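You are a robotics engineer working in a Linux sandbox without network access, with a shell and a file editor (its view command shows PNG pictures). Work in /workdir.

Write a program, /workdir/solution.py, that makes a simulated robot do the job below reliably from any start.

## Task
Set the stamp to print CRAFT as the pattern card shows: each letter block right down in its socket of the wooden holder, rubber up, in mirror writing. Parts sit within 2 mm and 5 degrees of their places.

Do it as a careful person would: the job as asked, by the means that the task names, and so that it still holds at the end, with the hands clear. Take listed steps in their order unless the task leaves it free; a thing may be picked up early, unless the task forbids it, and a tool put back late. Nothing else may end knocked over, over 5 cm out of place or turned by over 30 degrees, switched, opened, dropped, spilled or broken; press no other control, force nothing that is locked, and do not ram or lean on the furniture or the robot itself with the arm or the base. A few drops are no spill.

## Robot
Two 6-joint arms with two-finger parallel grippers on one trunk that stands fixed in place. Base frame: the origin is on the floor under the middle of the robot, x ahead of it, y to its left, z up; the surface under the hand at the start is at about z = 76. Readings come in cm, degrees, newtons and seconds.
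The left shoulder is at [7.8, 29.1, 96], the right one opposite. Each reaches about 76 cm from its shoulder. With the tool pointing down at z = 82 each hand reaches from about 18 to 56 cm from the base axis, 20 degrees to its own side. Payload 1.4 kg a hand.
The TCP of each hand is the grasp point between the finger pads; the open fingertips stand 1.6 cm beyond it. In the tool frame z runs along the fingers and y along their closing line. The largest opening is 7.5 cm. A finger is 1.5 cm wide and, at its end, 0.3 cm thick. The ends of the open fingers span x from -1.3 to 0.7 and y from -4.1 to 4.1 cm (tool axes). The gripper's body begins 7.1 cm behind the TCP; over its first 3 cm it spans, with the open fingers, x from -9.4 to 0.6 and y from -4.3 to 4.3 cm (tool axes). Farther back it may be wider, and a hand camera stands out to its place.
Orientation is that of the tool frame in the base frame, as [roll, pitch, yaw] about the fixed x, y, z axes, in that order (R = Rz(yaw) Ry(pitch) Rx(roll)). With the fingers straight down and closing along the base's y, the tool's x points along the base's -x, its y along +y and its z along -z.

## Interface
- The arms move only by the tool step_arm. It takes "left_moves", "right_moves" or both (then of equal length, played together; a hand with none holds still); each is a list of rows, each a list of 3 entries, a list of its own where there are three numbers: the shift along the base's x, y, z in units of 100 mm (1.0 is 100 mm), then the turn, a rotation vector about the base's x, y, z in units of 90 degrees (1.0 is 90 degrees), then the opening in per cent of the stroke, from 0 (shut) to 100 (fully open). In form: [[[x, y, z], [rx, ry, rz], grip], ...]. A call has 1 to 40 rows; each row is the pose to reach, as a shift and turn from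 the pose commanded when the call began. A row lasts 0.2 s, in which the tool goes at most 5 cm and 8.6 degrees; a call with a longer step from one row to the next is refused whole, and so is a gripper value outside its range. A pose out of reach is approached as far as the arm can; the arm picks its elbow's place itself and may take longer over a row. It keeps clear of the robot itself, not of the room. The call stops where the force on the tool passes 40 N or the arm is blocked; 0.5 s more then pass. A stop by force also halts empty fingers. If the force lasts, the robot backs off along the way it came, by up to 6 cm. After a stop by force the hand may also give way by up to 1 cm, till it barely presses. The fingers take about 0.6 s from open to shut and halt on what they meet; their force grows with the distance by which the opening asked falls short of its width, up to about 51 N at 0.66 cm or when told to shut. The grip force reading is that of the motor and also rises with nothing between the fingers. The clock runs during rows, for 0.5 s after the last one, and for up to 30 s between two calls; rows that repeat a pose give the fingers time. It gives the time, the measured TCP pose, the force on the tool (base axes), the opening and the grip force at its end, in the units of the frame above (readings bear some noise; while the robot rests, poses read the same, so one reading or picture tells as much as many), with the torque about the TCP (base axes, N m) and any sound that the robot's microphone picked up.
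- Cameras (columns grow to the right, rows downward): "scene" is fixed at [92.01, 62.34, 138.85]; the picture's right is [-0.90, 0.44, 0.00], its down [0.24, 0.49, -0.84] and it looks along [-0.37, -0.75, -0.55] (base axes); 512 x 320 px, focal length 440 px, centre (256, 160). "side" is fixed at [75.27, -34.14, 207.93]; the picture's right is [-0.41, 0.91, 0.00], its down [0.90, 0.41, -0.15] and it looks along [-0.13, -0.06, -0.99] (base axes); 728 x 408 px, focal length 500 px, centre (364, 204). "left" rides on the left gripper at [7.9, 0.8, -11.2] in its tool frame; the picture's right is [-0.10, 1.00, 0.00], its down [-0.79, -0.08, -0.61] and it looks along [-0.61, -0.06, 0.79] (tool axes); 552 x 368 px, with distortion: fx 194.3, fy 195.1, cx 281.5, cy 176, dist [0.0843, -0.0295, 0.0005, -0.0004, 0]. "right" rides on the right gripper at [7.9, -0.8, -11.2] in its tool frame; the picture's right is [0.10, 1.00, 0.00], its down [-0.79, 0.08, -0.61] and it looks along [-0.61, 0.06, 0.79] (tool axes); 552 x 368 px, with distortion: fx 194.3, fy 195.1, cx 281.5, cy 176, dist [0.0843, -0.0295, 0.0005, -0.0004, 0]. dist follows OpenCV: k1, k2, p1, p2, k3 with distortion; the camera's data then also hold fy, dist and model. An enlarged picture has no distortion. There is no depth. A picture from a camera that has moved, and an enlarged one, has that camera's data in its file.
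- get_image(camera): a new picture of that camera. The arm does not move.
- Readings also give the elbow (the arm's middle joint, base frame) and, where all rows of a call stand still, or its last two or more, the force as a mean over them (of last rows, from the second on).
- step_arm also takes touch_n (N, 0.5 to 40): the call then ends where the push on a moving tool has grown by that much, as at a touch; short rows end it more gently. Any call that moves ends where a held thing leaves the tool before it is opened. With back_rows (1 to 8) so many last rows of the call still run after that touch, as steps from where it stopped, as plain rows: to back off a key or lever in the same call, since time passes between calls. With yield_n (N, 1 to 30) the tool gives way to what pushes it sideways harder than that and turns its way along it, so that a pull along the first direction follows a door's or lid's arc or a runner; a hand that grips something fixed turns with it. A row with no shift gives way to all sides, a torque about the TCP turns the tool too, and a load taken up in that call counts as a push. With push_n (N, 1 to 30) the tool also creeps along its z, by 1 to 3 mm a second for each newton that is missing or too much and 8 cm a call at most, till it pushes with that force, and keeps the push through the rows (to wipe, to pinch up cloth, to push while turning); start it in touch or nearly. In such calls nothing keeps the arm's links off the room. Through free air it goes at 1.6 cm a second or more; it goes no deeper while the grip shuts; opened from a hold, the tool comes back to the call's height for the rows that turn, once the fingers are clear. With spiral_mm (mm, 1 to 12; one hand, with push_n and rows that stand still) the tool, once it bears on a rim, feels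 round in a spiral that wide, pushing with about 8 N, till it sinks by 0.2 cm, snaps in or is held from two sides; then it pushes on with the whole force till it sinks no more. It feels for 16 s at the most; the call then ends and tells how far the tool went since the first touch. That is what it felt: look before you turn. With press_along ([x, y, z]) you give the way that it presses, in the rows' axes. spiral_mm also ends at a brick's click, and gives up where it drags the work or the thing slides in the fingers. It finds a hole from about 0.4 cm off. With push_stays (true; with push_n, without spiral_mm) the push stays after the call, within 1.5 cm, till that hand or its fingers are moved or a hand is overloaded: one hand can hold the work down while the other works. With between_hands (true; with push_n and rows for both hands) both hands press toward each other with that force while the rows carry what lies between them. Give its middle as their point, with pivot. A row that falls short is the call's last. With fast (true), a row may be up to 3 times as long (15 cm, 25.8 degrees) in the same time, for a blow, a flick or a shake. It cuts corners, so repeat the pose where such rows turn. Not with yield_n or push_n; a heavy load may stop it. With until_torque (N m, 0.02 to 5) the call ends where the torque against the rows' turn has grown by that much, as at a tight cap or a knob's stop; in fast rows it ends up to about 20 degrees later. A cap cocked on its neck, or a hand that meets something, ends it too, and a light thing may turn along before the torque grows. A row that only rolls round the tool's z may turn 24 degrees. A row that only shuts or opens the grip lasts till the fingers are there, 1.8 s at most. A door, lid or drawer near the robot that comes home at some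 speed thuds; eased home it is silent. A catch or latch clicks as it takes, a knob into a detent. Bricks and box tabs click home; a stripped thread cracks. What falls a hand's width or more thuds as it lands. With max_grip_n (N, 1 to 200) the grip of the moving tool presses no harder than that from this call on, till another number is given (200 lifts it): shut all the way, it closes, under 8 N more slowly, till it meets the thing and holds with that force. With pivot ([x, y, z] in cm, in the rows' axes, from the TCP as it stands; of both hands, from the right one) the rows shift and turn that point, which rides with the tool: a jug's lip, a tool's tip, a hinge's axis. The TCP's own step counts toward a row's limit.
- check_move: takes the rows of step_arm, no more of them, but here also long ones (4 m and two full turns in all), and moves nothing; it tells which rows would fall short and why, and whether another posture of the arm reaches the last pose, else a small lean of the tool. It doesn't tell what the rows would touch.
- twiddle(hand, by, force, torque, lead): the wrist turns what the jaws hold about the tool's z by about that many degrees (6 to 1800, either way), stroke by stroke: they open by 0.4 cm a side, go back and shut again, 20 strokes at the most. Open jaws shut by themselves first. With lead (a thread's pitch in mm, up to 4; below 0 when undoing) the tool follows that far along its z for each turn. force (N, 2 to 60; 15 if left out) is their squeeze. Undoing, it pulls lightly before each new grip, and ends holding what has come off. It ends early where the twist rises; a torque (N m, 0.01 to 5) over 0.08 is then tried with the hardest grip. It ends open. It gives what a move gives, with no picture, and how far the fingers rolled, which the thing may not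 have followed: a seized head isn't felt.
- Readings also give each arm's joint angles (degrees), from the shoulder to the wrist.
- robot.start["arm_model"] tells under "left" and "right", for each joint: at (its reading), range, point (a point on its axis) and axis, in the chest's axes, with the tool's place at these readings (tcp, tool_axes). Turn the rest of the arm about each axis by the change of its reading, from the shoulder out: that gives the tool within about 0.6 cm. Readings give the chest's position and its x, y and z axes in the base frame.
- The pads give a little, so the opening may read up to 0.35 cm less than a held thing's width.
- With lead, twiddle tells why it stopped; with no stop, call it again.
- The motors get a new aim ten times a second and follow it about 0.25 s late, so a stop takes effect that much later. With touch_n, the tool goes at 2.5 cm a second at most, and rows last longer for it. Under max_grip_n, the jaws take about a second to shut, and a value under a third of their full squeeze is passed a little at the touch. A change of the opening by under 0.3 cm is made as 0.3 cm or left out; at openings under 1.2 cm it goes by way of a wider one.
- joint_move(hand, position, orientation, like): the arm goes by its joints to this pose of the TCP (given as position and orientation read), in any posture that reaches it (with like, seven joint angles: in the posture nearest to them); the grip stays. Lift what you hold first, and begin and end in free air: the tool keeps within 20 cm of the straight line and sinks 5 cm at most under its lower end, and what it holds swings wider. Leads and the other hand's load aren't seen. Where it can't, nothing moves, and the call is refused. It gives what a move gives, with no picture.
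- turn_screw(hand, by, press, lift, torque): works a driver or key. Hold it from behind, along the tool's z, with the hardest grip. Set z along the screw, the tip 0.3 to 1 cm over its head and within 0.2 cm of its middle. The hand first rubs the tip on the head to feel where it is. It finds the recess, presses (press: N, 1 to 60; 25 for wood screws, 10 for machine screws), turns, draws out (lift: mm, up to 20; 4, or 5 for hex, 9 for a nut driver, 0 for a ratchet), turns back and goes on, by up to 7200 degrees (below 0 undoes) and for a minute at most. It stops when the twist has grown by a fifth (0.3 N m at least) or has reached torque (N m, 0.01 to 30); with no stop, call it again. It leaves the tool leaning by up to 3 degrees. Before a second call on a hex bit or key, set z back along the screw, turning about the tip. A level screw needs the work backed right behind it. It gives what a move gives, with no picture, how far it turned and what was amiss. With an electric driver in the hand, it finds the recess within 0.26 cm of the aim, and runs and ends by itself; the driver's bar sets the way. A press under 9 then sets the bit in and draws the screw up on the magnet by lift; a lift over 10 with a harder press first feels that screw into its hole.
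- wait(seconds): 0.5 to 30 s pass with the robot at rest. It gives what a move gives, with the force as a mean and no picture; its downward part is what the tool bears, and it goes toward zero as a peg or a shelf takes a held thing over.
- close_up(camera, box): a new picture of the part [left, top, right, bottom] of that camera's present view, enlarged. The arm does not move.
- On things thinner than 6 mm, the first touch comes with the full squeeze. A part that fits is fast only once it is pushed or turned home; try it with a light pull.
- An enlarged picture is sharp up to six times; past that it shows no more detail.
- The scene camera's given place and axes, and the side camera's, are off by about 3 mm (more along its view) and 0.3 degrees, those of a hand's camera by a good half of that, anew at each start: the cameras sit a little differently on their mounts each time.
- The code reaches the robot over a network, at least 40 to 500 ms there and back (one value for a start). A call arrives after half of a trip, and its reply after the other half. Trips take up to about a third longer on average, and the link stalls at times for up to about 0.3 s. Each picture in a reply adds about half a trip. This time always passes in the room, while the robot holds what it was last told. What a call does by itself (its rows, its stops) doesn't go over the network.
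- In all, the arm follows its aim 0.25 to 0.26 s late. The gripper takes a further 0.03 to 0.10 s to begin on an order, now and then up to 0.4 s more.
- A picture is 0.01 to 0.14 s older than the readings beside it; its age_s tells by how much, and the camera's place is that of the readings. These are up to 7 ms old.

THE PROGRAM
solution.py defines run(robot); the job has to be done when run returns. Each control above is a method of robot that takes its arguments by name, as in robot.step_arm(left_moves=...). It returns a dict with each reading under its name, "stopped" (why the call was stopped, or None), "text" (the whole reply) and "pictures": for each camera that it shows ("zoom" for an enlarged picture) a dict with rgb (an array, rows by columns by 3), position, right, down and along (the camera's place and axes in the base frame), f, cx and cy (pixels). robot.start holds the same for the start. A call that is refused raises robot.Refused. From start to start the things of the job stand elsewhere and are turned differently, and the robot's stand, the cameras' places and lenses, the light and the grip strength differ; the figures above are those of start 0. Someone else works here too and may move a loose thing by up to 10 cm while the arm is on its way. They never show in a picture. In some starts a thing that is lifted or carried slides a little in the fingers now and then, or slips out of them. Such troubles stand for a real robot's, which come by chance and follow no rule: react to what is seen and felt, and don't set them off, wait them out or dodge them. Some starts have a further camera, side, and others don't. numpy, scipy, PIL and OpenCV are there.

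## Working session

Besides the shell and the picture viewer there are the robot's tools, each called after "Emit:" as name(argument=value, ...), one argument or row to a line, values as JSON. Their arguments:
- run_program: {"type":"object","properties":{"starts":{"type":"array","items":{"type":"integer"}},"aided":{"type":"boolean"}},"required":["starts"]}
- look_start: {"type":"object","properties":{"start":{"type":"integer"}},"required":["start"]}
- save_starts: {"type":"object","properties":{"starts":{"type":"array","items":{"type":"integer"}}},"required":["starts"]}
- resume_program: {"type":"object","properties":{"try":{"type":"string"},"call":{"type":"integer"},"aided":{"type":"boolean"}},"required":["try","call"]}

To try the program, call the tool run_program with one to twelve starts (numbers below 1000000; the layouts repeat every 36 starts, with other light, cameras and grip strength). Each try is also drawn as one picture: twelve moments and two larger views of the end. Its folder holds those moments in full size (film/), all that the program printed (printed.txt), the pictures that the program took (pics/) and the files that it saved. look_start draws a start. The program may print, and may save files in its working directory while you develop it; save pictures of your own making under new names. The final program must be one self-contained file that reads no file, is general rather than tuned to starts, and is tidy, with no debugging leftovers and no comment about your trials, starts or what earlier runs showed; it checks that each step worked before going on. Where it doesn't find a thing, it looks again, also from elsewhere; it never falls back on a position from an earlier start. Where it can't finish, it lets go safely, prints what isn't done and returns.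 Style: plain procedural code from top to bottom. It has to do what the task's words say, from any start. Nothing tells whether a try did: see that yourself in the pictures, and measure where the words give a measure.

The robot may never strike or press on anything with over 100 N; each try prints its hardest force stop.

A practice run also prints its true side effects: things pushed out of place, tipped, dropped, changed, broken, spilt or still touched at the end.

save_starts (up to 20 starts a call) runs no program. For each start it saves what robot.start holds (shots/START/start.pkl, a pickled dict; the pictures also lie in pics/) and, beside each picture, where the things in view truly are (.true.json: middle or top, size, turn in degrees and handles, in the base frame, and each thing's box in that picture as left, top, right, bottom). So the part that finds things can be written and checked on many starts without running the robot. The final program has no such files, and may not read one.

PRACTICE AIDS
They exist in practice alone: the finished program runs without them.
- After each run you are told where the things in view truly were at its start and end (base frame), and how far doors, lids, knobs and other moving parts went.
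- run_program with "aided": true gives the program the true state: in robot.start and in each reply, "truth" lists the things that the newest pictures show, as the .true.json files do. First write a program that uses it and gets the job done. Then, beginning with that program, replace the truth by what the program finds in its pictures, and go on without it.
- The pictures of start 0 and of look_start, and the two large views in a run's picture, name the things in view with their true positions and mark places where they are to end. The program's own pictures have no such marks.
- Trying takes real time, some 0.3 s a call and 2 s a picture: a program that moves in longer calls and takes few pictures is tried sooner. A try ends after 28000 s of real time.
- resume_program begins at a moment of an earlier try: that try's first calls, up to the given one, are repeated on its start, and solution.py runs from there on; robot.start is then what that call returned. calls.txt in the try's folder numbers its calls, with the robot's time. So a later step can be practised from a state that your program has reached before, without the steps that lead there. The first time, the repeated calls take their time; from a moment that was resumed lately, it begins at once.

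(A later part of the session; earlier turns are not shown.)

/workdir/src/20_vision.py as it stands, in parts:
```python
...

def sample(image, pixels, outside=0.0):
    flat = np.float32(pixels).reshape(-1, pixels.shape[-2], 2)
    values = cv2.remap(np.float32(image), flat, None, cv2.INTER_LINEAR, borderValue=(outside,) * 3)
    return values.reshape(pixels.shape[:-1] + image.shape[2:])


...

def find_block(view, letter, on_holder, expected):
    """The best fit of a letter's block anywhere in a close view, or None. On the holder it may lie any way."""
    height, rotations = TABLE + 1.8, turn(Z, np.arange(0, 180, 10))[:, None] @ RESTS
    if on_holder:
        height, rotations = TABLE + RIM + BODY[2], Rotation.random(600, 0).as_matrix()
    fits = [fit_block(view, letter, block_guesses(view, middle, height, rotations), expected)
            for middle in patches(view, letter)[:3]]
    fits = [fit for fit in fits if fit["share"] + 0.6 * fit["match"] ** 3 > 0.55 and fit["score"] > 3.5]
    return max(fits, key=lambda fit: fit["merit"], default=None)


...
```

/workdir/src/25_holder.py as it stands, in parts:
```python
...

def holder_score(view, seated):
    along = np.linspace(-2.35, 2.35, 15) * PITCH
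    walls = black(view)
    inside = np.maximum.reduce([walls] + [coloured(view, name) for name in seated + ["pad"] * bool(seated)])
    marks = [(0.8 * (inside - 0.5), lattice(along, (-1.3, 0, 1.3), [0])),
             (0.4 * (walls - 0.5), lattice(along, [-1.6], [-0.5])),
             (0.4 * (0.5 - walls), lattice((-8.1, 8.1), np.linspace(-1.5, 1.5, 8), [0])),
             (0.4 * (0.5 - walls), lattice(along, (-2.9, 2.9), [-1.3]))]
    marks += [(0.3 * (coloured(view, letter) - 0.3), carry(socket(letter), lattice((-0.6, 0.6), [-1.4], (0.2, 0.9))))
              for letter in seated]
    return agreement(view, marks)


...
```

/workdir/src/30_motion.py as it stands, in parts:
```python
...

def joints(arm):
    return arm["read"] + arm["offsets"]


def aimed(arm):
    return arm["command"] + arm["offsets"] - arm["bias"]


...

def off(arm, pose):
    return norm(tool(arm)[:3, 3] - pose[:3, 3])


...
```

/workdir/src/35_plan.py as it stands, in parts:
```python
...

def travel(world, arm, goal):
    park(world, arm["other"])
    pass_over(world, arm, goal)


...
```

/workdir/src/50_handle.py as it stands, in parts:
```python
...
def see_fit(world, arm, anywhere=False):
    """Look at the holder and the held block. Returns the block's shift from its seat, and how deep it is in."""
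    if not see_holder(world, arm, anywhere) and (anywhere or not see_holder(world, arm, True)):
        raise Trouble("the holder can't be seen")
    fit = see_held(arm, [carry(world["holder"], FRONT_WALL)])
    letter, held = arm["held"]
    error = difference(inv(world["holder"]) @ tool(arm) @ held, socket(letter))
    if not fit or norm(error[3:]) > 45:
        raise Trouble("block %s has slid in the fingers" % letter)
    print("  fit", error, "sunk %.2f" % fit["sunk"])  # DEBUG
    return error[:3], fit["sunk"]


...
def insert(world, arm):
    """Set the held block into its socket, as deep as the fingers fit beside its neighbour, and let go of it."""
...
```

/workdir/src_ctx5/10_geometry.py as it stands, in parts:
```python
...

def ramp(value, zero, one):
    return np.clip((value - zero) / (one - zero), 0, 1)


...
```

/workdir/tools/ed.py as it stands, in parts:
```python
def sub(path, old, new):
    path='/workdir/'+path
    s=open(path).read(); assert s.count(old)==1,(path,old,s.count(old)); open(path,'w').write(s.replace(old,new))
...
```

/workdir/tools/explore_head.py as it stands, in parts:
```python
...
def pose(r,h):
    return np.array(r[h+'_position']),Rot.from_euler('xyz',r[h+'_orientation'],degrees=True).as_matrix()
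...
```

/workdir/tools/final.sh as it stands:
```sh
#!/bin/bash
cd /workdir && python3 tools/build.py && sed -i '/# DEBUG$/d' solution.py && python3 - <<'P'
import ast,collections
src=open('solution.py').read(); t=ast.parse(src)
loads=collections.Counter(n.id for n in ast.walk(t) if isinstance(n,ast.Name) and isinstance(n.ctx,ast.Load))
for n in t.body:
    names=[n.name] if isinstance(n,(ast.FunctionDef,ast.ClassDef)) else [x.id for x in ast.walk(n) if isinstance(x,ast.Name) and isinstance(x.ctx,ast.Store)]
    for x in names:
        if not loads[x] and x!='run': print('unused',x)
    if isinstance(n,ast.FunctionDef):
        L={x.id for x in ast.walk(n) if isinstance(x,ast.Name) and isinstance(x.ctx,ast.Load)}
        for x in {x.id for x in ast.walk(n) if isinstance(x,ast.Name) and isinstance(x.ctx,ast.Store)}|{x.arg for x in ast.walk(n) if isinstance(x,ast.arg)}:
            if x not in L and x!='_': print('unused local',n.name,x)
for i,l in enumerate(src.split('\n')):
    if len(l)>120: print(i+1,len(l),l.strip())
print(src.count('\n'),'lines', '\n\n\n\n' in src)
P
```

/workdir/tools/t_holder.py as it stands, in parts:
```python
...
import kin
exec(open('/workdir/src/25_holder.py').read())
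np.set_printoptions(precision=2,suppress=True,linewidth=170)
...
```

```bash
cd /workdir && python3 - <<'E'
import sys; sys.path.insert(0,'tools')
from ed import *
sub('src/50_handle.py','if not fit or norm(error[3:]) > 45:','if not fit or norm(error[3:]) > (45 if anywhere else 15):')
sub('src/30_motion.py','''def joints(arm):
''','''def joints(arm):
    """The true joint angles."""
''')
sub('src/30_motion.py','''def aimed(arm):
''','''def aimed(arm):
    """The true joint angles that the present command stands for."""
''')
sub('src/30_motion.py','''def off(arm, pose):
''','''def off(arm, pose):
    """How far the tool is from a pose."""
''')
sub('src/35_plan.py','''def travel(world, arm, goal):
''','''def travel(world, arm, goal):
    """Take an arm a long way, with the other one parked."""
''')
sub('src/25_holder.py','''def holder_score(view, seated):
''','''def holder_score(view, seated):
    """A score for poses of the holder: black or seated blocks within its rim, and no black round it."""
''')
sub('src/20_vision.py','''def sample(image, pixels, outside=0.0):
    flat = np.float32(pixels).reshape(-1, pixels.shape[-2], 2)
    values = cv2.remap(np.float32(image), flat, None, cv2.INTER_LINEAR, borderValue=(outside,) * 3)
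''','''def sample(image, pixels):
    """An image's values at these pixels; 0 outside it."""
    flat = np.float32(pixels).reshape(-1, pixels.shape[-2], 2)
    values = cv2.remap(np.float32(image), flat, None, cv2.INTER_LINEAR)
''')
sub('src/20_vision.py','def find_block(view, letter, on_holder, expected):','def find_block(view, letter, raised, expected):')
sub('src/20_vision.py','or None. On the holder it may lie any way."""','or None. Raised on the holder, it may lie any way."""')
sub('src/20_vision.py','    if on_holder:\n','    if raised:\n')
sub('src/10_geometry.py','''def ramp(value, zero, one):
''','''def ramp(value, zero, one):
    """A soft threshold, which goes from 0 at one value to 1 at another."""
''')
E
tools/final.sh; grep -n "sample(" solution.py | grep -E "outside|, [01]\.?0?\)" | cut -c1-140; grep -nE "DEBUG|open\(|pickle|truth|print\(" solution.py | cut -c1-130; grep -hE "  fit " runs/02[0-4]*/log.txt | sed -E 's/.*fit \[(.*)\] sunk.*/\1/' | awk '{print sqrt($4*$4+$5*$5+$6*$6)}' | sort -rn | head -8 | tr '\n' ' '; cp -r src src_final1; cp solution.py out/final1.py; sed -n 570,660p solution.py
```

```text
1462 lines False
290:    rgb = sum(sample(view["rgb"], line + k * aside) for k in (-1, 0, 1))
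291:    member = sum(sample(inside, line + k * aside) for k in (-1, 0, 1)) / 3
1357:            print("Pressing block %s down." % letter)
1434:            print("Trouble: %s." % trouble)
1462:    print("Not set: %s." % ", ".join(missing) if missing else "The stamp is set to print %s." % WORD)
43.5904 3.75171 3.42348 3.3234 3.31983 3.25566 3.21873 2.99162 # ---------------------------------------------------------------- moving an arm

class Trouble(Exception):
    """A step didn't work out."""


def camera_pose(picture):
    axes = np.column_stack([picture["right"], picture["down"], picture["along"]])
    return frame(Rotation.from_matrix(axes).as_matrix(), picture["position"])


def make_arm(robot, hand):
    """An arm's state at the start."""
    picture = robot.start["pictures"][hand]
    arm = {"robot": robot, "hand": hand, "lens": picture, "table": table_colour(picture["rgb"]),
           "offsets": np.zeros(6),  # the true joint angles less the ones read
           "bias": np.zeros(6),  # what has to be added to a command against the joints' sag
           "held": None,  # the letter in the fingers, and its block's pose in the tool frame
           "adrift": False,  # whether the robot's own aim may differ from the command
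           "shunned": []}  # joint angles at which something has failed
    take_readings(arm, robot.start)
    arm.update(command=arm["read"], grip=min(arm["opening"], STROKE), mount=inv(tool(arm)) @ camera_pose(picture))
    return arm


def make_arms(robot):
    right, left = make_arm(robot, "right"), make_arm(robot, "left")
    right["other"], left["other"] = left, right
    return [right, left]


def take_readings(arm, reply):
    hand = arm["hand"]
    rotation = Rotation.from_euler("xyz", reply[hand + "_orientation"], degrees=True).as_matrix()
    arm.update(read=inverse(hand, frame(rotation, reply[hand + "_position"])), opening=reply[hand + "_opening"],
               posture=reply[hand + "_joint angles"])


def joints(arm):
    """The true joint angles."""
    return arm["read"] + arm["offsets"]


def aimed(arm):
    """The true joint angles that the present command stands for."""
    return arm["command"] + arm["offsets"] - arm["bias"]


def tool(arm):
    return forward(arm["hand"], joints(arm))


def off(arm, pose):
    """How far the tool is from a pose."""
    return norm(tool(arm)[:3, 3] - pose[:3, 3])


def send(arm, commands, grips):
    """Play joint commands and openings, one a row."""
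    hand = arm["hand"]
    for first in range(0, len(commands), 40):
        part = slice(first, first + 40)
        steps = difference(forward(hand, commands[part]), forward(hand, arm["command"]))
        rows = [[list(step[:3] / 10), list(step[3:] / 90), 100 * grip / STROKE]
                for step, grip in zip(steps, grips[part])]
        reply = arm["robot"].step_arm(**{hand + "_moves": rows})
        take_readings(arm, reply)
        arm["command"] = commands[part][-1]
        if reply["stopped"] or "out of reach" in reply["text"]:
            if "left the tool" not in reply["text"]:
                arm["shunned"].append(commands[-1])
            for each in (arm, arm["other"]):
                each.update(command=each["read"], adrift=True)
            raise Trouble("the %s arm didn't get there (%s)" % (hand, reply["stopped"] or "out of reach"))


def restate(arm):
    """Command the present pose outright: rows count from the robot's own aim, unknown after a call that ended early."""
    pose = forward(arm["hand"], arm["command"])
    angles = Rotation.from_matrix(pose[:3, :3]).as_euler("xyz", degrees=True)
    reply = arm["robot"].joint_move(hand=arm["hand"], position=list(pose[:3, 3]), orientation=list(angles),
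                                    like=arm["posture"])
    take_readings(arm, reply)
    arm["adrift"] = bool(reply["stopped"])


def play(arm, aims, pace=0.7):
    """Lead the joints through these aims, at that share of the greatest speed."""
    commands = [arm["command"]]
    for command in np.clip(np.array(aims) - arm["offsets"] + arm["bias"], JOINT_LOW, JOINT_HIGH):
        poses = forward(arm["hand"], np.linspace(commands[-1], command, 11))
```

Emit:
run_program(
  starts=[7200,7203,7206,7209,7212,7215,7218,7221,7224,7227,7230,7233],
)

```text
start 7200: the program ran to its end; ended at 466 s after 299 calls; force stops 0; side effects: none; picture: runs/025_start7200/film.png
truly, at the start (base frame, cm): stamp holder middle [44.1, -3.9, 77.5], turned -89.0 degrees; red letter block middle [32.1, -1.8, 77.5], turned 83.0 degrees; yellow letter block middle [53.2, 0.6, 77.5], turned -49.0 degrees; blue letter block middle [48.7, 23.3, 78.3], turned 163.0 degrees; green letter block middle [34.6, 11.9, 77.5], turned -167.0 degrees; orange letter block middle [46.5, 18.6, 78.3], turned -96.0 degrees; stamp pattern card middle [43.1, -26.0, 81.5], turned -83.0 degrees; white letter block middle [40.5, 16.0, 78.3], turned -82.0 degrees; felt pen middle [55.6, 35.9, 76.6], turned -169.0 degrees; purple letter block middle [46.5, 13.7, 78.3], turned 2.0 degrees; letter board middle [43.5, 16.1, 76.4], turned -88.0 degrees; pen cap middle [56.6, 30.6, 76.6], turned -169.0 degrees
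truly, at the end (base frame, cm): stamp holder middle [43.7, -4.8, 77.5], turned -88.0 degrees; red letter block middle [43.9, -10.3, 79.5], turned -88.0 degrees; yellow letter block middle [43.9, -7.5, 79.5], turned -88.0 degrees; blue letter block middle [43.7, -4.8, 79.5], turned -88.0 degrees; green letter block middle [43.6, -2.1, 79.5], turned -88.0 degrees; orange letter block middle [43.5, 0.7, 79.5], turned -88.0 degrees; stamp pattern card middle [43.1, -26.0, 81.5], turned -83.0 degrees; white letter block middle [40.5, 16.0, 78.3], turned -82.0 degrees; letter board middle [43.5, 16.1, 76.4], turned -88.0 degrees; felt pen middle [55.6, 35.9, 76.6], turned -169.0 degrees; purple letter block middle [46.5, 13.7, 78.3], turned 2.0 degrees; pen cap middle [56.6, 30.6, 76.6], turned -169.0 degrees; paper circle middle [62.1, -44.8, 76.0], its own corners [[60.1, -42.9, 76.0], [60.3, -46.7, 76.0], [64.1, -46.6, 76.0], [63.9, -42.8, 76.0]], 100% lying open
truly, parts that move: peg's sprung half turns from 0 (shut) to 14 (open) degrees: -0 at the start, -0 to -0 on the way, -0 at the end
The stamp is set to print CRAFT.

start 7203: the program ran to its end; ended at 688 s after 386 calls; force stops 0; side effects: none; picture: runs/025_start7203/film.png
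truly, at the start (base frame, cm): stamp holder middle [46.4, -15.1, 77.5], turned -99.0 degrees; red letter block middle [38.3, -11.3, 77.5], turned -5.0 degrees; yellow letter block middle [59.7, -12.1, 77.5], turned -105.0 degrees; blue letter block middle [54.8, 17.7, 77.4], turned -13.0 degrees; green letter block middle [36.5, 9.1, 77.5], turned -50.0 degrees; orange letter block middle [50.3, 7.6, 78.3], turned -111.0 degrees; stamp pattern card middle [42.5, -35.6, 81.5], turned -119.0 degrees; purple letter block middle [49.0, 2.8, 78.3], turned -13.0 degrees; white letter block middle [43.8, 6.6, 78.3], turned -97.0 degrees; letter board middle [46.7, 5.9, 76.4], turned -103.0 degrees; felt pen middle [61.7, 23.2, 76.6], turned -175.0 degrees; folded paper strip middle [69.5, -16.6, 76.4], its own corners [[58.7, -18.5, 76.0], [74.0, -17.5, 76.2], [77.4, -14.4, 76.3], [58.7, -15.7, 76.1]], 94% lying open
truly, at the end (base frame, cm): stamp holder middle [45.9, -16.0, 77.5], turned -99.0 degrees; red letter block middle [45.0, -21.4, 79.5], turned -99.0 degrees; yellow letter block middle [45.4, -18.7, 79.5], turned -99.0 degrees; blue letter block middle [45.9, -16.0, 79.5], turned -99.0 degrees; green letter block middle [46.3, -13.3, 79.5], turned -99.0 degrees; orange letter block middle [46.7, -10.5, 79.5], turned -99.0 degrees; stamp pattern card middle [42.5, -35.6, 81.5], turned -119.0 degrees; white letter block middle [43.8, 6.6, 78.3], turned -97.0 degrees
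truly, parts that move: peg's sprung half turns from 0 (shut) to 14 (open) degrees: -0 at the start, -0 to -0 on the way, -0 at the end
The stamp is set to print CRAFT.

start 7206: the program ran to its end; ended at 682 s after 444 calls; force stops 0; side effects: none; picture: runs/025_start7206/film.png
truly, at the start (base frame, cm): stamp holder middle [52.3, -17.0, 77.5], turned -89.0 degrees; red letter block middle [41.9, -17.6, 77.5], turned 18.0 degrees; yellow letter block middle [64.7, -4.1, 77.5], turned 125.0 degrees; blue letter block middle [56.0, 15.7, 78.0], turned 41.0 degrees; green letter block middle [50.6, 18.6, 77.5], turned -33.0 degrees; orange letter block middle [54.6, 6.7, 78.3], turned -95.0 degrees; white letter block middle [48.6, 4.0, 78.3], turned -81.0 degrees; purple letter block middle [54.6, 1.8, 78.3], turned 3.0 degrees; letter board middle [51.6, 4.2, 76.4], turned -87.0 degrees; stamp pattern card middle [54.4, -38.4, 81.5], turned -107.0 degrees
truly, at the end (base frame, cm): stamp holder middle [52.0, -17.8, 77.5], turned -88.0 degrees; red letter block middle [52.1, -23.2, 79.5], turned -88.0 degrees; yellow letter block middle [52.1, -20.5, 79.5], turned -88.0 degrees; blue letter block middle [52.0, -17.8, 79.5], turned -88.0 degrees; green letter block middle [51.9, -15.1, 79.5], turned -88.0 degrees; orange letter block middle [51.8, -12.3, 79.5], turned -88.0 degrees; stamp pattern card middle [54.4, -38.4, 81.5], turned -107.0 degrees
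truly, parts that move: peg's sprung half turns from 0 (shut) to 14 (open) degrees: -0 at the start, -0 to -0 on the way, -0 at the end
The stamp is set to print CRAFT.

start 7209: the program ran to its end; ended at 869 s after 447 calls; force stops 0; side effects: none; picture: runs/025_start7209/film.png
truly, at the start (base frame, cm): stamp holder middle [50.7, -8.5, 77.5], turned -66.0 degrees; red letter block middle [37.8, 6.3, 77.1], turned -169.0 degrees; yellow letter block middle [70.7, 1.6, 77.5], turned 164.0 degrees; blue letter block middle [66.7, 23.5, 77.5], turned -36.0 degrees; green letter block middle [37.5, 23.0, 77.4], turned -75.0 degrees; orange letter block middle [49.3, 16.9, 78.3], turned -96.0 degrees; stamp pattern card middle [46.0, -28.9, 81.5], turned -132.0 degrees; white letter block middle [43.3, 14.3, 78.3], turned -82.0 degrees; purple letter block middle [49.3, 12.0, 78.3], turned 2.0 degrees; letter board middle [46.3, 14.4, 76.4], turned -88.0 degrees; felt pen middle [59.9, 33.1, 76.6], turned -171.0 degrees
truly, at the end (base frame, cm): stamp holder middle [50.7, -9.3, 77.5], turned -65.0 degrees; red letter block middle [53.0, -14.3, 79.5], turned -65.0 degrees; yellow letter block middle [51.8, -11.8, 79.5], turned -65.0 degrees; blue letter block middle [50.7, -9.3, 79.5], turned -65.0 degrees; green letter block middle [49.6, -6.9, 79.5], turned -65.0 degrees; orange letter block middle [48.4, -4.3, 79.5], turned -65.0 degrees; stamp pattern card middle [46.0, -28.9, 81.5], turned -132.0 degrees; white letter block middle [43.3, 14.3, 78.3], turned -82.0 degrees; letter board middle [46.3, 14.4, 76.4], turned -88.0 degrees; purple letter block middle [49.3, 12.0, 78.3], turned 2.0 degrees; felt pen middle [59.9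, 33.1, 76.6], turned -171.0 degrees; pen cap middle [60.7, 27.7, 76.6], turned -171.0 degrees
truly, parts that move: peg's sprung half turns from 0 (shut) to 14 (open) degrees: -0 at the start, -0 to -0 on the way, -0 at the end; peg's sprung half turns from 0 (shut) to 14 (open) degrees: -0 at the start, -0 to -0 on the way, -0 at the end; peg's sprung half turns from 0 (shut) to 14 (open) degrees: -0 at the start, -0 to -0 on the way, -0 at the end
The stamp is set to print CRAFT.

start 7212: the program ran to its end; ended at 572 s after 376 calls; force stops 0; side effects: none; picture: runs/025_start7212/film.png
truly, at the start (base frame, cm): stamp holder middle [53.1, -19.1, 77.5], turned -93.0 degrees; red letter block middle [42.7, -11.0, 77.5], turned -176.0 degrees; yellow letter block middle [58.0, -7.4, 78.3], turned -100.0 degrees; blue letter block middle [57.6, 14.3, 77.4], turned -178.0 degrees; green letter block middle [40.6, 1.7, 77.5], turned 3.0 degrees; orange letter block middle [57.0, 4.4, 78.3], turned -103.0 degrees; white letter block middle [50.7, 2.6, 78.3], turned -89.0 degrees; purple letter block middle [56.3, -0.4, 78.3], turned -5.0 degrees; stamp pattern card middle [57.9, -40.9, 81.5], turned -122.0 degrees; letter board middle [53.6, 2.3, 76.4], turned -95.0 degrees
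truly, at the end (base frame, cm): stamp holder middle [52.8, -20.3, 77.5], turned -91.0 degrees; red letter block middle [52.7, -25.7, 79.5], turned -91.0 degrees; yellow letter block middle [52.7, -23.0, 79.5], turned -91.0 degrees; blue letter block middle [52.8, -20.3, 79.5], turned -91.0 degrees; green letter block middle [52.8, -17.6, 79.5], turned -91.0 degrees; orange letter block middle [52.9, -14.8, 79.5], turned -91.0 degrees; stamp pattern card middle [57.9, -40.9, 81.5], turned -122.0 degrees
truly, parts that move: peg's sprung half turns from 0 (shut) to 14 (open) degrees: -0 at the start, -0 to -0 on the way, -0 at the end; peg's sprung half turns from 0 (shut) to 14 (open) degrees: -0 at the start, -0 to -0 on the way, -0 at the end; peg's sprung half turns from 0 (shut) to 14 (open) degrees: -0 at the start, -0 to -0 on the way, -0 at the end
The stamp is set to print CRAFT.

start 7215: the program ran to its end; ended at 582 s after 362 calls; force stops 0; side effects: none; picture: runs/025_start7215/film.png
truly, at the start (base frame, cm): stamp holder middle [50.6, -23.9, 77.5], turned -109.0 degrees; red letter block middle [38.4, -8.8, 77.5], turned -43.0 degrees; yellow letter block middle [49.8, -9.6, 78.3], turned 140.0 degrees; blue letter block middle [57.8, 12.7, 77.5], turned 100.0 degrees; green letter block middle [45.6, 15.0, 77.5], turned -153.0 degrees; orange letter block middle [53.1, -0.4, 78.3], turned -102.0 degrees; white letter block middle [46.9, -2.4, 78.3], turned -88.0 degrees; purple letter block middle [52.6, -5.3, 78.3], turned -4.0 degrees; letter board middle [49.9, -2.6, 76.4], turned -94.0 degrees; stamp pattern card middle [49.1, -47.8, 81.5], turned -131.0 degrees
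truly, at the end (base frame, cm): stamp holder middle [49.7, -24.7, 77.5], turned -108.0 degrees; red letter block middle [48.0, -30.0, 79.5], turned -108.0 degrees; yellow letter block middle [48.9, -27.3, 79.5], turned -108.0 degrees; blue letter block middle [49.7, -24.7, 79.5], turned -108.0 degrees; green letter block middle [50.5, -22.1, 79.5], turned -107.0 degrees; orange letter block middle [51.4, -19.5, 79.5], turned -108.0 degrees; stamp pattern card middle [49.1, -47.8, 81.5], turned -131.0 degrees
truly, parts that move: peg's sprung half turns from 0 (shut) to 14 (open) degrees: -0 at the start, -0 to -0 on the way, -0 at the end; peg's sprung half turns from 0 (shut) to 14 (open) degrees: -0 at the start, -0 to -0 on the way, -0 at the end; peg's sprung half turns from 0 (shut) to 14 (open) degrees: -0 at the start, -0 to -0 on the way, -0 at the end
The stamp is set to print CRAFT.

start 7218: the program ran to its end; ended at 553 s after 365 calls; force stops 0; side effects: none; picture: runs/025_start7218/film.png
truly, at the start (base frame, cm): stamp holder middle [42.3, -26.7, 77.5], turned -98.0 degrees; red letter block middle [35.6, -8.2, 78.3], turned 42.0 degrees; yellow letter block middle [54.8, -14.6, 77.5], turned 97.0 degrees; blue letter block middle [29.5, 7.0, 77.5], turned 67.0 degrees; green letter block middle [41.5, 13.1, 77.5], turned 111.0 degrees; orange letter block middle [45.2, -3.4, 78.3], turned -110.0 degrees; purple letter block middle [44.0, -8.1, 78.3], turned -12.0 degrees; white letter block middle [38.8, -4.4, 78.3], turned -96.0 degrees; letter board middle [41.7, -5.1, 76.4], turned -102.0 degrees; stamp pattern card middle [40.9, -48.2, 81.5], turned -107.0 degrees; folded paper strip middle [63.6, -25.4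, 76.4], its own corners [[52.7, -27.4, 76.0], [68.1, -26.3, 76.2], [71.4, -23.2, 76.3], [52.8, -24.6, 76.1]], 94% lying open; felt pen middle [55.6, 14.3, 76.6], turned -175.0 degrees; lamp head middle [72.9, 39.1, 106.1], turned to 27.6 degrees (shut -20.0, open 70.0); paper strip middle [68.9, -11.6, 76.1], its own corners [[83.7, -13.8, 76.2], [54.8, -7.0, 76.2], [54.1, -9.6, 76.1], [83.0, -16.3, 76.1]], 100% lying open; folded paper strip middle [70.6, -18.8, 76.5], its own corners [[70.8, -10.5, 76.3], [67.9, -26.5, 76.2], [71.2, -23.2, 76.3], [74.4, -8.4, 76.1]], 94% lying open; paper strip middle [69.3, -10.7, 76.1], its own corners [[84.2, -10.6, 76.3], [54.6, -8.5, 76.1], [54.4, -11.1, 76.1], [84.0, -12.8, 76.2]], 100% lying open
truly, at the end (base frame, cm): stamp holder middle [41.3, -27.3, 77.5], turned -98.0 degrees; red letter block middle [40.6, -32.7, 79.5], turned -98.0 degrees; yellow letter block middle [41.0, -30.0, 79.5], turned -98.0 degrees; blue letter block middle [41.3, -27.3, 79.5], turned -98.0 degrees; green letter block middle [41.7, -24.6, 79.5], turned -98.0 degrees; orange letter block middle [42.1, -21.8, 79.5], turned -98.0 degrees; stamp pattern card middle [40.9, -48.2, 81.5], turned -107.0 degrees; purple letter block middle [44.0, -8.1, 78.3], turned -12.0 degrees; white letter block middle [38.8, -4.4, 78.3], turned -96.0 degrees; letter board middle [41.7, -5.1, 76.4], turned -102.0 degrees; glue cap middle [60.9, -59.1, 83.4], turned -94.0 degrees; felt pen middle [55.6, 14.3, 76.6], turned -175.0 degrees
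truly, parts that move: lamp head turns from -20 (shut) to 70 (open) degrees: 27.6 at the start, 27.6 to 27.6 on the way, 27.6 at the end; peg's sprung half turns from 0 (shut) to 14 (open) degrees: -0 at the start, -0 to -0 on the way, -0 at the end; peg's sprung half turns from 0 (shut) to 14 (open) degrees: -0 at the start, -0 to -0 on the way, -0 at the end; peg's sprung half turns from 0 (shut) to 14 (open) degrees: -0 at the start, -0 to -0 on the way, -0 at the end
Trouble: block F is not in the fingers.
The stamp is set to print CRAFT.

start 7221: the program ran to its end; ended at 652 s after 410 calls; force stops 0; side effects: none; picture: runs/025_start7221/film.png
truly, at the start (base frame, cm): stamp holder middle [39.2, -21.6, 77.5], turned -104.0 degrees; red letter block middle [30.0, -7.7, 77.1], turned 119.0 degrees; yellow letter block middle [41.5, -10.4, 78.3], turned -59.0 degrees; blue letter block middle [55.7, 6.8, 77.5], turned 171.0 degrees; green letter block middle [37.1, 12.4, 77.4], turned -19.0 degrees; orange letter block middle [44.1, 1.1, 78.3], turned -108.0 degrees; stamp pattern card middle [36.8, -46.5, 81.5], turned -129.0 degrees; purple letter block middle [43.1, -3.7, 78.3], turned -10.0 degrees; white letter block middle [37.7, -0.3, 78.3], turned -94.0 degrees; letter board middle [40.6, -0.8, 76.4], turned -100.0 degrees; folded paper strip middle [62.7, -22.5, 76.4], its own corners [[51.9, -24.1, 76.0], [67.2, -23.6, 76.2], [70.7, -20.5, 76.3], [52.0, -21.4, 76.1]], 94% lying open; felt pen middle [55.9, 17.5, 76.6], turned -177.0 degrees; paper strip middle [65.5, -39.1, 76.1], its own corners [[75.8, -28.3, 76.1], [53.6, -48.1, 76.1], [55.2, -50.1, 76.1], [77.4, -30.2, 76.1]], 100% lying open; pen cap middle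 [56.3, 12.1, 76.6], turned -177.0 degrees; glue cap middle [59.1, -56.1, 83.4], turned -96.0 degrees
truly, at the end (base frame, cm): stamp holder middle [38.1, -22.5, 77.5], turned -104.0 degrees; red letter block middle [36.8, -27.8, 79.5], turned -104.0 degrees; yellow letter block middle [37.4, -25.2, 79.5], turned -104.0 degrees; blue letter block middle [38.1, -22.5, 79.5], turned -104.0 degrees; green letter block middle [38.7, -19.9, 79.5], turned -104.0 degrees; orange letter block middle [39.4, -17.2, 79.5], turned -104.0 degrees; stamp pattern card middle [36.8, -46.5, 81.5], turned -129.0 degrees; glue cap middle [59.1, -56.1, 83.4], turned -96.0 degrees; glue stick middle [59.1, -56.1, 80.3], turned -96.0 degrees; felt pen middle [55.9, 17.5, 76.6], turned -177.0 degrees; paper circle middle [51.9, -63.4, 76.0], its own corners [[50.2, -61.3, 76.0], [49.8, -65.1, 76.0], [53.6, -65.5, 76.0], [53.9, -61.7, 76.0]], 100% lying open; purple letter block middle [43.1, -3.7, 78.3], turned -10.0 degrees
truly, parts that move: glue stick knob turns from 0 (shut) to 360 (open) degrees: -0 at the start, -0 to -0 on the way, -0 at the end; peg's sprung half turns from 0 (shut) to 14 (open) degrees: -0 at the start, -0 to -0 on the way, -0 at the end
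The stamp is set to print CRAFT.

start 7224: the program ran to its end; ended at 517 s after 357 calls; force stops 0; side effects: none; picture: runs/025_start7224/film.png
truly, at the start (base frame, cm): stamp holder middle [41.3, -14.2, 77.5], turned -94.0 degrees; red letter block middle [28.7, -3.4, 77.5], turned 173.0 degrees; yellow letter block middle [50.1, -7.4, 77.5], turned -24.0 degrees; blue letter block middle [44.1, 21.9, 77.5], turned -136.0 degrees; green letter block middle [28.1, 9.3, 77.5], turned -122.0 degrees; orange letter block middle [43.3, 10.3, 78.3], turned -101.0 degrees; white letter block middle [37.0, 8.3, 78.3], turned -87.0 degrees; letter board middle [40.0, 8.1, 76.4], turned -93.0 degrees; stamp pattern card middle [38.6, -37.8, 81.5], turned -109.0 degrees; purple letter block middle [42.8, 5.4, 78.3], turned -3.0 degrees; pen cap middle [54.3, 20.5, 76.6], turned -175.0 degrees; folded paper strip middle [61.9, -13.8, 76.4], its own corners [[51.1, -15.8, 76.0], [66.4, -14.7, 76.2], [69.8, -11.6, 76.3], [51.1, -13.1, 76.1]], 94% lying open; felt pen middle [53.7, 25.9, 76.6], turned -175.0 degrees; glue cap middle [59.5, -47.5, 83.4], turned -94.0 degrees; paper strip middle [65.3, -30.4, 76.1], its own corners [[75.2, -19.2, 76.1], [53.7, -39.7, 76.1], [55.4, -41.7, 76.1], [76.9, -21.0, 76.1]], 100% lying open; glue stick middle [59.5, -47.5, 80.3], turned -94.0 degrees
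truly, at the end (base frame, cm): stamp holder middle [40.7, -15.1, 77.5], turned -93.0 degrees; red letter block middle [40.4, -20.6, 79.5], turned -93.0 degrees; yellow letter block middle [40.5, -17.8, 79.5], turned -93.0 degrees; blue letter block middle [40.7, -15.1, 79.5], turned -93.0 degrees; green letter block middle [40.8, -12.4, 79.5], turned -93.0 degrees; orange letter block middle [41.0, -9.6, 79.5], turned -93.0 degrees; stamp pattern card middle [38.6, -37.8, 81.5], turned -109.0 degrees; felt pen middle [53.7, 25.9, 76.6], turned -175.0 degrees; white letter block middle [37.0, 8.3, 78.3], turned -87.0 degrees; glue cap middle [59.5, -47.5, 83.4], turned -94.0 degrees; paper circle middle [52.5, -55.1, 76.0], its own corners [[50.7, -53.1, 76.0], [50.5, -56.9, 76.0], [54.3, -57.1, 76.0], [54.5, -53.3, 76.0]], 100% lying open; letter board middle [40.0, 8.1, 76.4], turned -93.0 degrees; glue stick middle [59.5, -47.5, 80.3], turned -94.0 degrees; pen cap middle [54.3, 20.5, 76.6], turned -175.0 degrees; purple letter block middle [42.8, 5.4, 78.3], turned -3.0 degrees; glue stick knob middle [59.5, -47.5, 76.6], turned to -0.0 degrees (shut 0.0, open 360.0)
truly, parts that move: glue stick knob turns from 0 (shut) to 360 (open) degrees: -0 at the start, -0 to -0 on the way, -0 at the end; peg's sprung half turns from 0 (shut) to 14 (open) degrees: -0 at the start, -0 to -0 on the way, -0 at the end
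The stamp is set to print CRAFT.

start 7227: the program ran to its end; ended at 632 s after 428 calls; force stops 0; side effects: none; picture: runs/025_start7227/film.png
truly, at the start (base frame, cm): stamp holder middle [53.1, -20.2, 77.5], turned -93.0 degrees; red letter block middle [43.0, -16.1, 77.5], turned -84.0 degrees; yellow letter block middle [67.0, -7.7, 77.5], turned -71.0 degrees; blue letter block middle [51.8, 10.8, 78.3], turned -73.0 degrees; green letter block middle [36.8, -7.7, 77.5], turned 111.0 degrees; orange letter block middle [54.6, 3.4, 78.3], turned -102.0 degrees; white letter block middle [48.4, 1.5, 78.3], turned -88.0 degrees; stamp pattern card middle [51.2, -42.8, 81.5], turned -98.0 degrees; letter board middle [51.3, 1.3, 76.4], turned -94.0 degrees; purple letter block middle [54.0, -1.4, 78.3], turned -4.0 degrees; pen cap middle [64.4, 16.1, 76.6], turned -170.0 degrees
truly, at the end (base frame, cm): stamp holder middle [52.8, -21.1, 77.5], turned -91.0 degrees; red letter block middle [52.6, -26.5, 79.5], turned -91.0 degrees; yellow letter block middle [52.7, -23.8, 79.5], turned -91.0 degrees; blue letter block middle [52.8, -21.1, 79.5], turned -91.0 degrees; green letter block middle [52.8, -18.3, 79.5], turned -91.0 degrees; orange letter block middle [52.9, -15.6, 79.5], turned -91.0 degrees; stamp pattern card middle [51.2, -42.8, 81.5], turned -98.0 degrees
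truly, parts that move: peg's sprung half turns from 0 (shut) to 14 (open) degrees: -0 at the start, -0 to -0 on the way, -0 at the end
The stamp is set to print CRAFT.

start 7230: the program ran to its end; ended at 617 s after 349 calls; force stops 0; side effects: none; picture: runs/025_start7230/film.png
truly, at the start (base frame, cm): stamp holder middle [41.6, -23.9, 77.5], turned -102.0 degrees; red letter block middle [31.9, -23.1, 77.5], turned -103.0 degrees; yellow letter block middle [50.7, -14.0, 77.5], turned 59.0 degrees; blue letter block middle [39.4, 4.9, 78.3], turned -84.0 degrees; green letter block middle [27.3, -8.5, 77.5], turned -114.0 degrees; orange letter block middle [39.6, 0.1, 78.3], turned -96.0 degrees; stamp pattern card middle [39.3, -48.5, 81.5], turned -136.0 degrees; felt pen middle [48.8, 17.4, 76.6], turned -170.0 degrees; lamp head middle [63.8, 43.6, 106.1], turned to 27.6 degrees (shut -20.0, open 70.0); purple letter block middle [39.6, -4.8, 78.3], turned 2.0 degrees; white letter block middle [33.6, -2.4, 78.3], turned -82.0 degrees; lamp switch middle [61.6, 39.8, 78.7], turned to 12.0 degrees (shut -12.0, open 12.0); letter board middle [36.6, -2.3, 76.4], turned -88.0 degrees; pen cap middle [49.9, 12.1, 76.6], turned -170.0 degrees; work lamp middle [63.8, 43.4, 91.1], turned -78.0 degrees; peg's sprung half middle [59.4, 15.2, 77.1], turned to -0.0 degrees (shut 0.0, open 14.0)
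truly, at the end (base frame, cm): stamp holder middle [40.6, -24.5, 77.5], turned -103.0 degrees; red letter block middle [39.3, -29.9, 79.5], turned -103.0 degrees; yellow letter block middle [40.0, -27.2, 79.5], turned -104.0 degrees; blue letter block middle [40.6, -24.5, 79.5], turned -103.0 degrees; green letter block middle [41.2, -21.9, 79.5], turned -103.0 degrees; orange letter block middle [41.9, -19.2, 79.5], turned -104.0 degrees; stamp pattern card middle [39.3, -48.5, 81.5], turned -136.0 degrees; felt pen middle [48.8, 17.4, 76.6], turned -170.0 degrees; lamp head middle [63.8, 43.6, 106.1], turned to 27.6 degrees (shut -20.0, open 70.0); purple letter block middle [39.6, -4.8, 78.3], turned 2.0 degrees; glue cap middle [61.1, -55.2, 83.4], turned -88.0 degrees; white letter block middle [33.6, -2.4, 78.3], turned -82.0 degrees; lamp switch middle [61.6, 39.8, 78.7], turned to 12.0 degrees (shut -12.0, open 12.0); pen cap middle [49.9, 12.1, 76.6], turned -170.0 degrees; glue stick middle [61.1, -55.2, 80.3], turned -88.0 degrees; letter board middle [36.6, -2.3, 76.4], turned -88.0 degrees
truly, parts that move: lamp head turns from -20 (shut) to 70 (open) degrees: 27.6 at the start, 27.6 to 27.6 on the way, 27.6 at the end; lamp switch turns from -12 (shut) to 12 (open) degrees: 12 at the start, 12 to 12 on the way, 12 at the end; peg's sprung half turns from 0 (shut) to 14 (open) degrees: -0 at the start, -0 to -0 on the way, -0 at the end
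Trouble: block A is not in the fingers.
The stamp is set to print CRAFT.

start 7233: the program ran to its end; ended at 702 s after 403 calls; force stops 0; side effects: none; picture: runs/025_start7233/film.png
truly, at the start (base frame, cm): stamp holder middle [43.2, -17.4, 77.5], turned -81.0 degrees; red letter block middle [32.1, -12.1, 77.5], turned 139.0 degrees; yellow letter block middle [50.9, -12.1, 77.5], turned -101.0 degrees; blue letter block middle [46.3, 15.9, 77.9], turned 20.0 degrees; green letter block middle [33.6, 7.1, 77.5], turned 137.0 degrees; orange letter block middle [47.1, 6.6, 78.3], turned -105.0 degrees; white letter block middle [40.7, 4.9, 78.3], turned -91.0 degrees; stamp pattern card middle [35.9, -40.0, 81.5], turned -99.0 degrees; letter board middle [43.7, 4.5, 76.4], turned -97.0 degrees; purple letter block middle [46.3, 1.7, 78.3], turned -7.0 degrees; folded paper strip middle [64.7, -17.7, 76.4], its own corners [[53.8, -19.2, 76.0], [69.1, -18.9, 76.2], [72.6, -16.0, 76.3], [53.9, -16.4, 76.1]], 94% lying open; pen cap middle [58.9, 16.9, 76.6], turned -178.0 degrees; paper strip middle [67.1, -34.4, 76.1], its own corners [[77.6, -23.8, 76.1], [55.0, -43.2, 76.1], [56.6, -45.2, 76.1], [79.2, -25.7, 76.1]], 100% lying open; felt pen middle [58.6, 22.3, 76.6], turned -178.0 degrees; glue cap middle [60.4, -51.2, 83.4], turned -97.0 degrees; glue stick middle [60.4, -51.2, 80.3], turned -97.0 degrees
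truly, at the end (base frame, cm): stamp holder middle [42.9, -18.4, 77.5], turned -82.0 degrees; red letter block middle [43.7, -23.8, 79.5], turned -82.0 degrees; yellow letter block middle [43.3, -21.1, 79.5], turned -82.0 degrees; blue letter block middle [42.9, -18.4, 79.5], turned -82.0 degrees; green letter block middle [42.5, -15.7, 79.5], turned -82.0 degrees; orange letter block middle [42.1, -12.9, 79.5], turned -82.0 degrees; stamp pattern card middle [35.9, -40.0, 81.5], turned -99.0 degrees; glue cap middle [60.4, -51.2, 83.4], turned -97.0 degrees; white letter block middle [40.7, 4.9, 78.3], turned -91.0 degrees; paper circle middle [53.0, -58.4, 76.0], its own corners [[51.3, -56.3, 76.0], [50.9, -60.1, 76.0], [54.7, -60.6, 76.0], [55.1, -56.8, 76.0]], 100% lying open; glue stick middle [60.4, -51.2, 80.3], turned -97.0 degrees; felt pen middle [58.6, 22.3, 76.6], turned -178.0 degrees; letter board middle [43.7, 4.5, 76.4], turned -97.0 degrees; glue stick knob middle [60.4, -51.2, 76.6], turned to -0.0 degrees (shut 0.0, open 360.0)
truly, parts that move: glue stick knob turns from 0 (shut) to 360 (open) degrees: -0 at the start, -0 to -0 on the way, -0 at the end; peg's sprung half turns from 0 (shut) to 14 (open) degrees: -0 at the start, -0 to -0 on the way, -0 at the end
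The stamp is set to print CRAFT.
```

```bash
cd /workdir && ls runs | tail -15 && cmp solution.py out/final1.py && echo same && wc -l solution.py && cat runs/025_start7218/printed.txt && echo ---- && cat runs/025_start7230/printed.txt && ls runs/025_start7218
```

```text
024_start5011
024_start5023
024_start5035
025_start7200
025_start7203
025_start7206
025_start7209
025_start7212
025_start7215
025_start7218
025_start7221
025_start7224
025_start7227
025_start7230
025_start7233
same
1462 solution.py
Trouble: block F is not in the fingers.
The stamp is set to print CRAFT.
----
Trouble: block A is not in the fingers.
The stamp is set to print CRAFT.
calls.txt
film
film.png
pics
printed.txt
solution.py
```

View /workdir/runs/025_start7218/film.png

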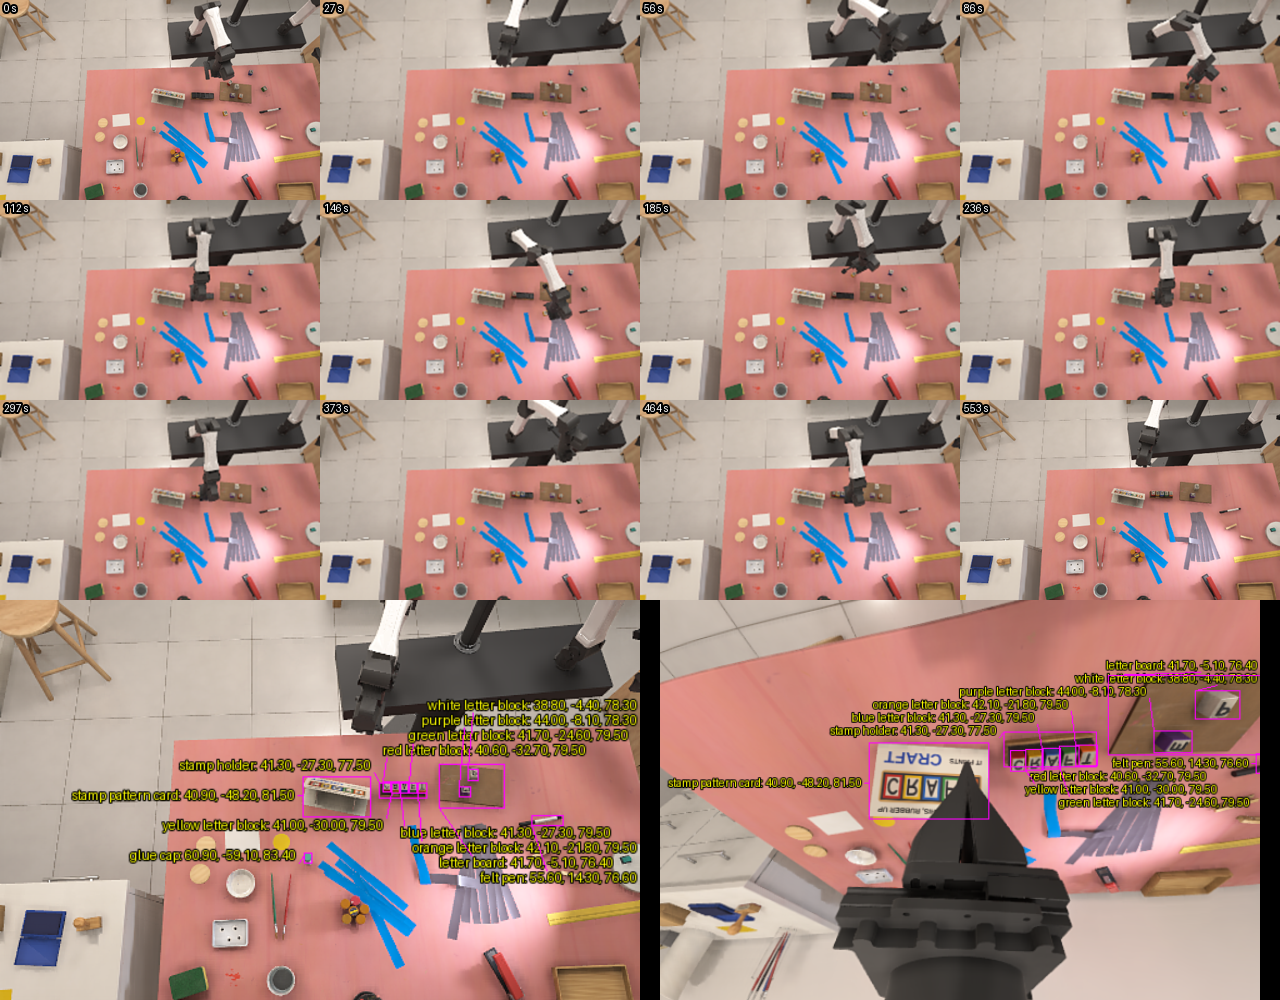

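```bash
cd /workdir && wc -l runs/025_start7218/calls.txt runs/025_start7230/calls.txt && head -c 1500 runs/025_start7218/calls.txt; echo; grep -n -i -E "stop|left the|slip|thud|sound" runs/025_start7218/calls.txt | cut -c1-250 | head -20; echo ----; grep -n -i -E "stop|left the|slip|thud|sound" runs/025_start7230/calls.txt | cut -c1-250 | head -20; grep -n "not in the fingers" solution.py; ls runs/025_start7218/pics | wc -l
```

```text
  365 runs/025_start7218/calls.txt
  349 runs/025_start7230/calls.txt
  714 total
1 1.6 s step_arm
2 3.2 s step_arm
3 4.8 s step_arm
4 6.3 s step_arm
5 8.7 s step_arm
6 11.3 s step_arm
7 11.3 s close_up
8 11.5 s close_up
9 15.3 s step_arm
10 15.4 s close_up
11 15.5 s close_up
12 20.1 s step_arm
13 20.1 s close_up
14 20.3 s close_up
15 23.5 s step_arm
16 23.5 s close_up
17 23.7 s close_up
18 27.1 s step_arm
19 30.7 s step_arm
20 30.7 s close_up
21 30.9 s close_up
22 35.1 s step_arm
23 35.1 s close_up
24 35.3 s close_up
25 39.8 s step_arm
26 39.9 s close_up
27 40.0 s close_up
28 43.2 s step_arm
29 43.3 s close_up
30 43.4 s close_up
31 50.5 s step_arm
32 54.0 s step_arm
33 54.1 s close_up
34 54.3 s close_up
35 54.5 s close_up
36 54.6 s close_up
37 54.9 s close_up
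38 55.2 s close_up
39 55.6 s close_up
40 56.0 s close_up
41 56.4 s close_up
42 56.7 s close_up
43 57.0 s close_up
44 57.2 s close_up
45 57.5 s close_up
46 61.7 s step_arm
47 65.2 s step_arm
48 65.3 s close_up
49 69.0 s step_arm
50 72.6 s step_arm
51 72.7 s close_up
52 81.4 s step_arm
53 83.0 s step_arm
54 83.0 s close_up
55 83.3 s close_up
56 83.8 s close_up
57 86.4 s step_arm
58 87.2 s step_arm
59 87.2 s close_up
60 89.5 s step_arm
61 90.3 s step_arm
62 90.4 s close_up
63 92.2 s step_arm
64 93.0 s step_arm
65 95.4 s step_arm
66 96.6 s step_arm
67 99.0 s step_arm
68 99.0 s close_up
69 105.8 s step_arm
70 105.8 s close_up
71 106.0 s close_up
72 106.2 s close_up
73 109.0 s step_arm
74 109.0 s close_up
75 109.3 s close_up
76 111.5 s step_arm
77 112.3 s step_arm
78 112.3 s close_up
79 112.6 s close_up
80
----
1117:        raise Trouble("block %s is not in the fingers" % letter)
314
```

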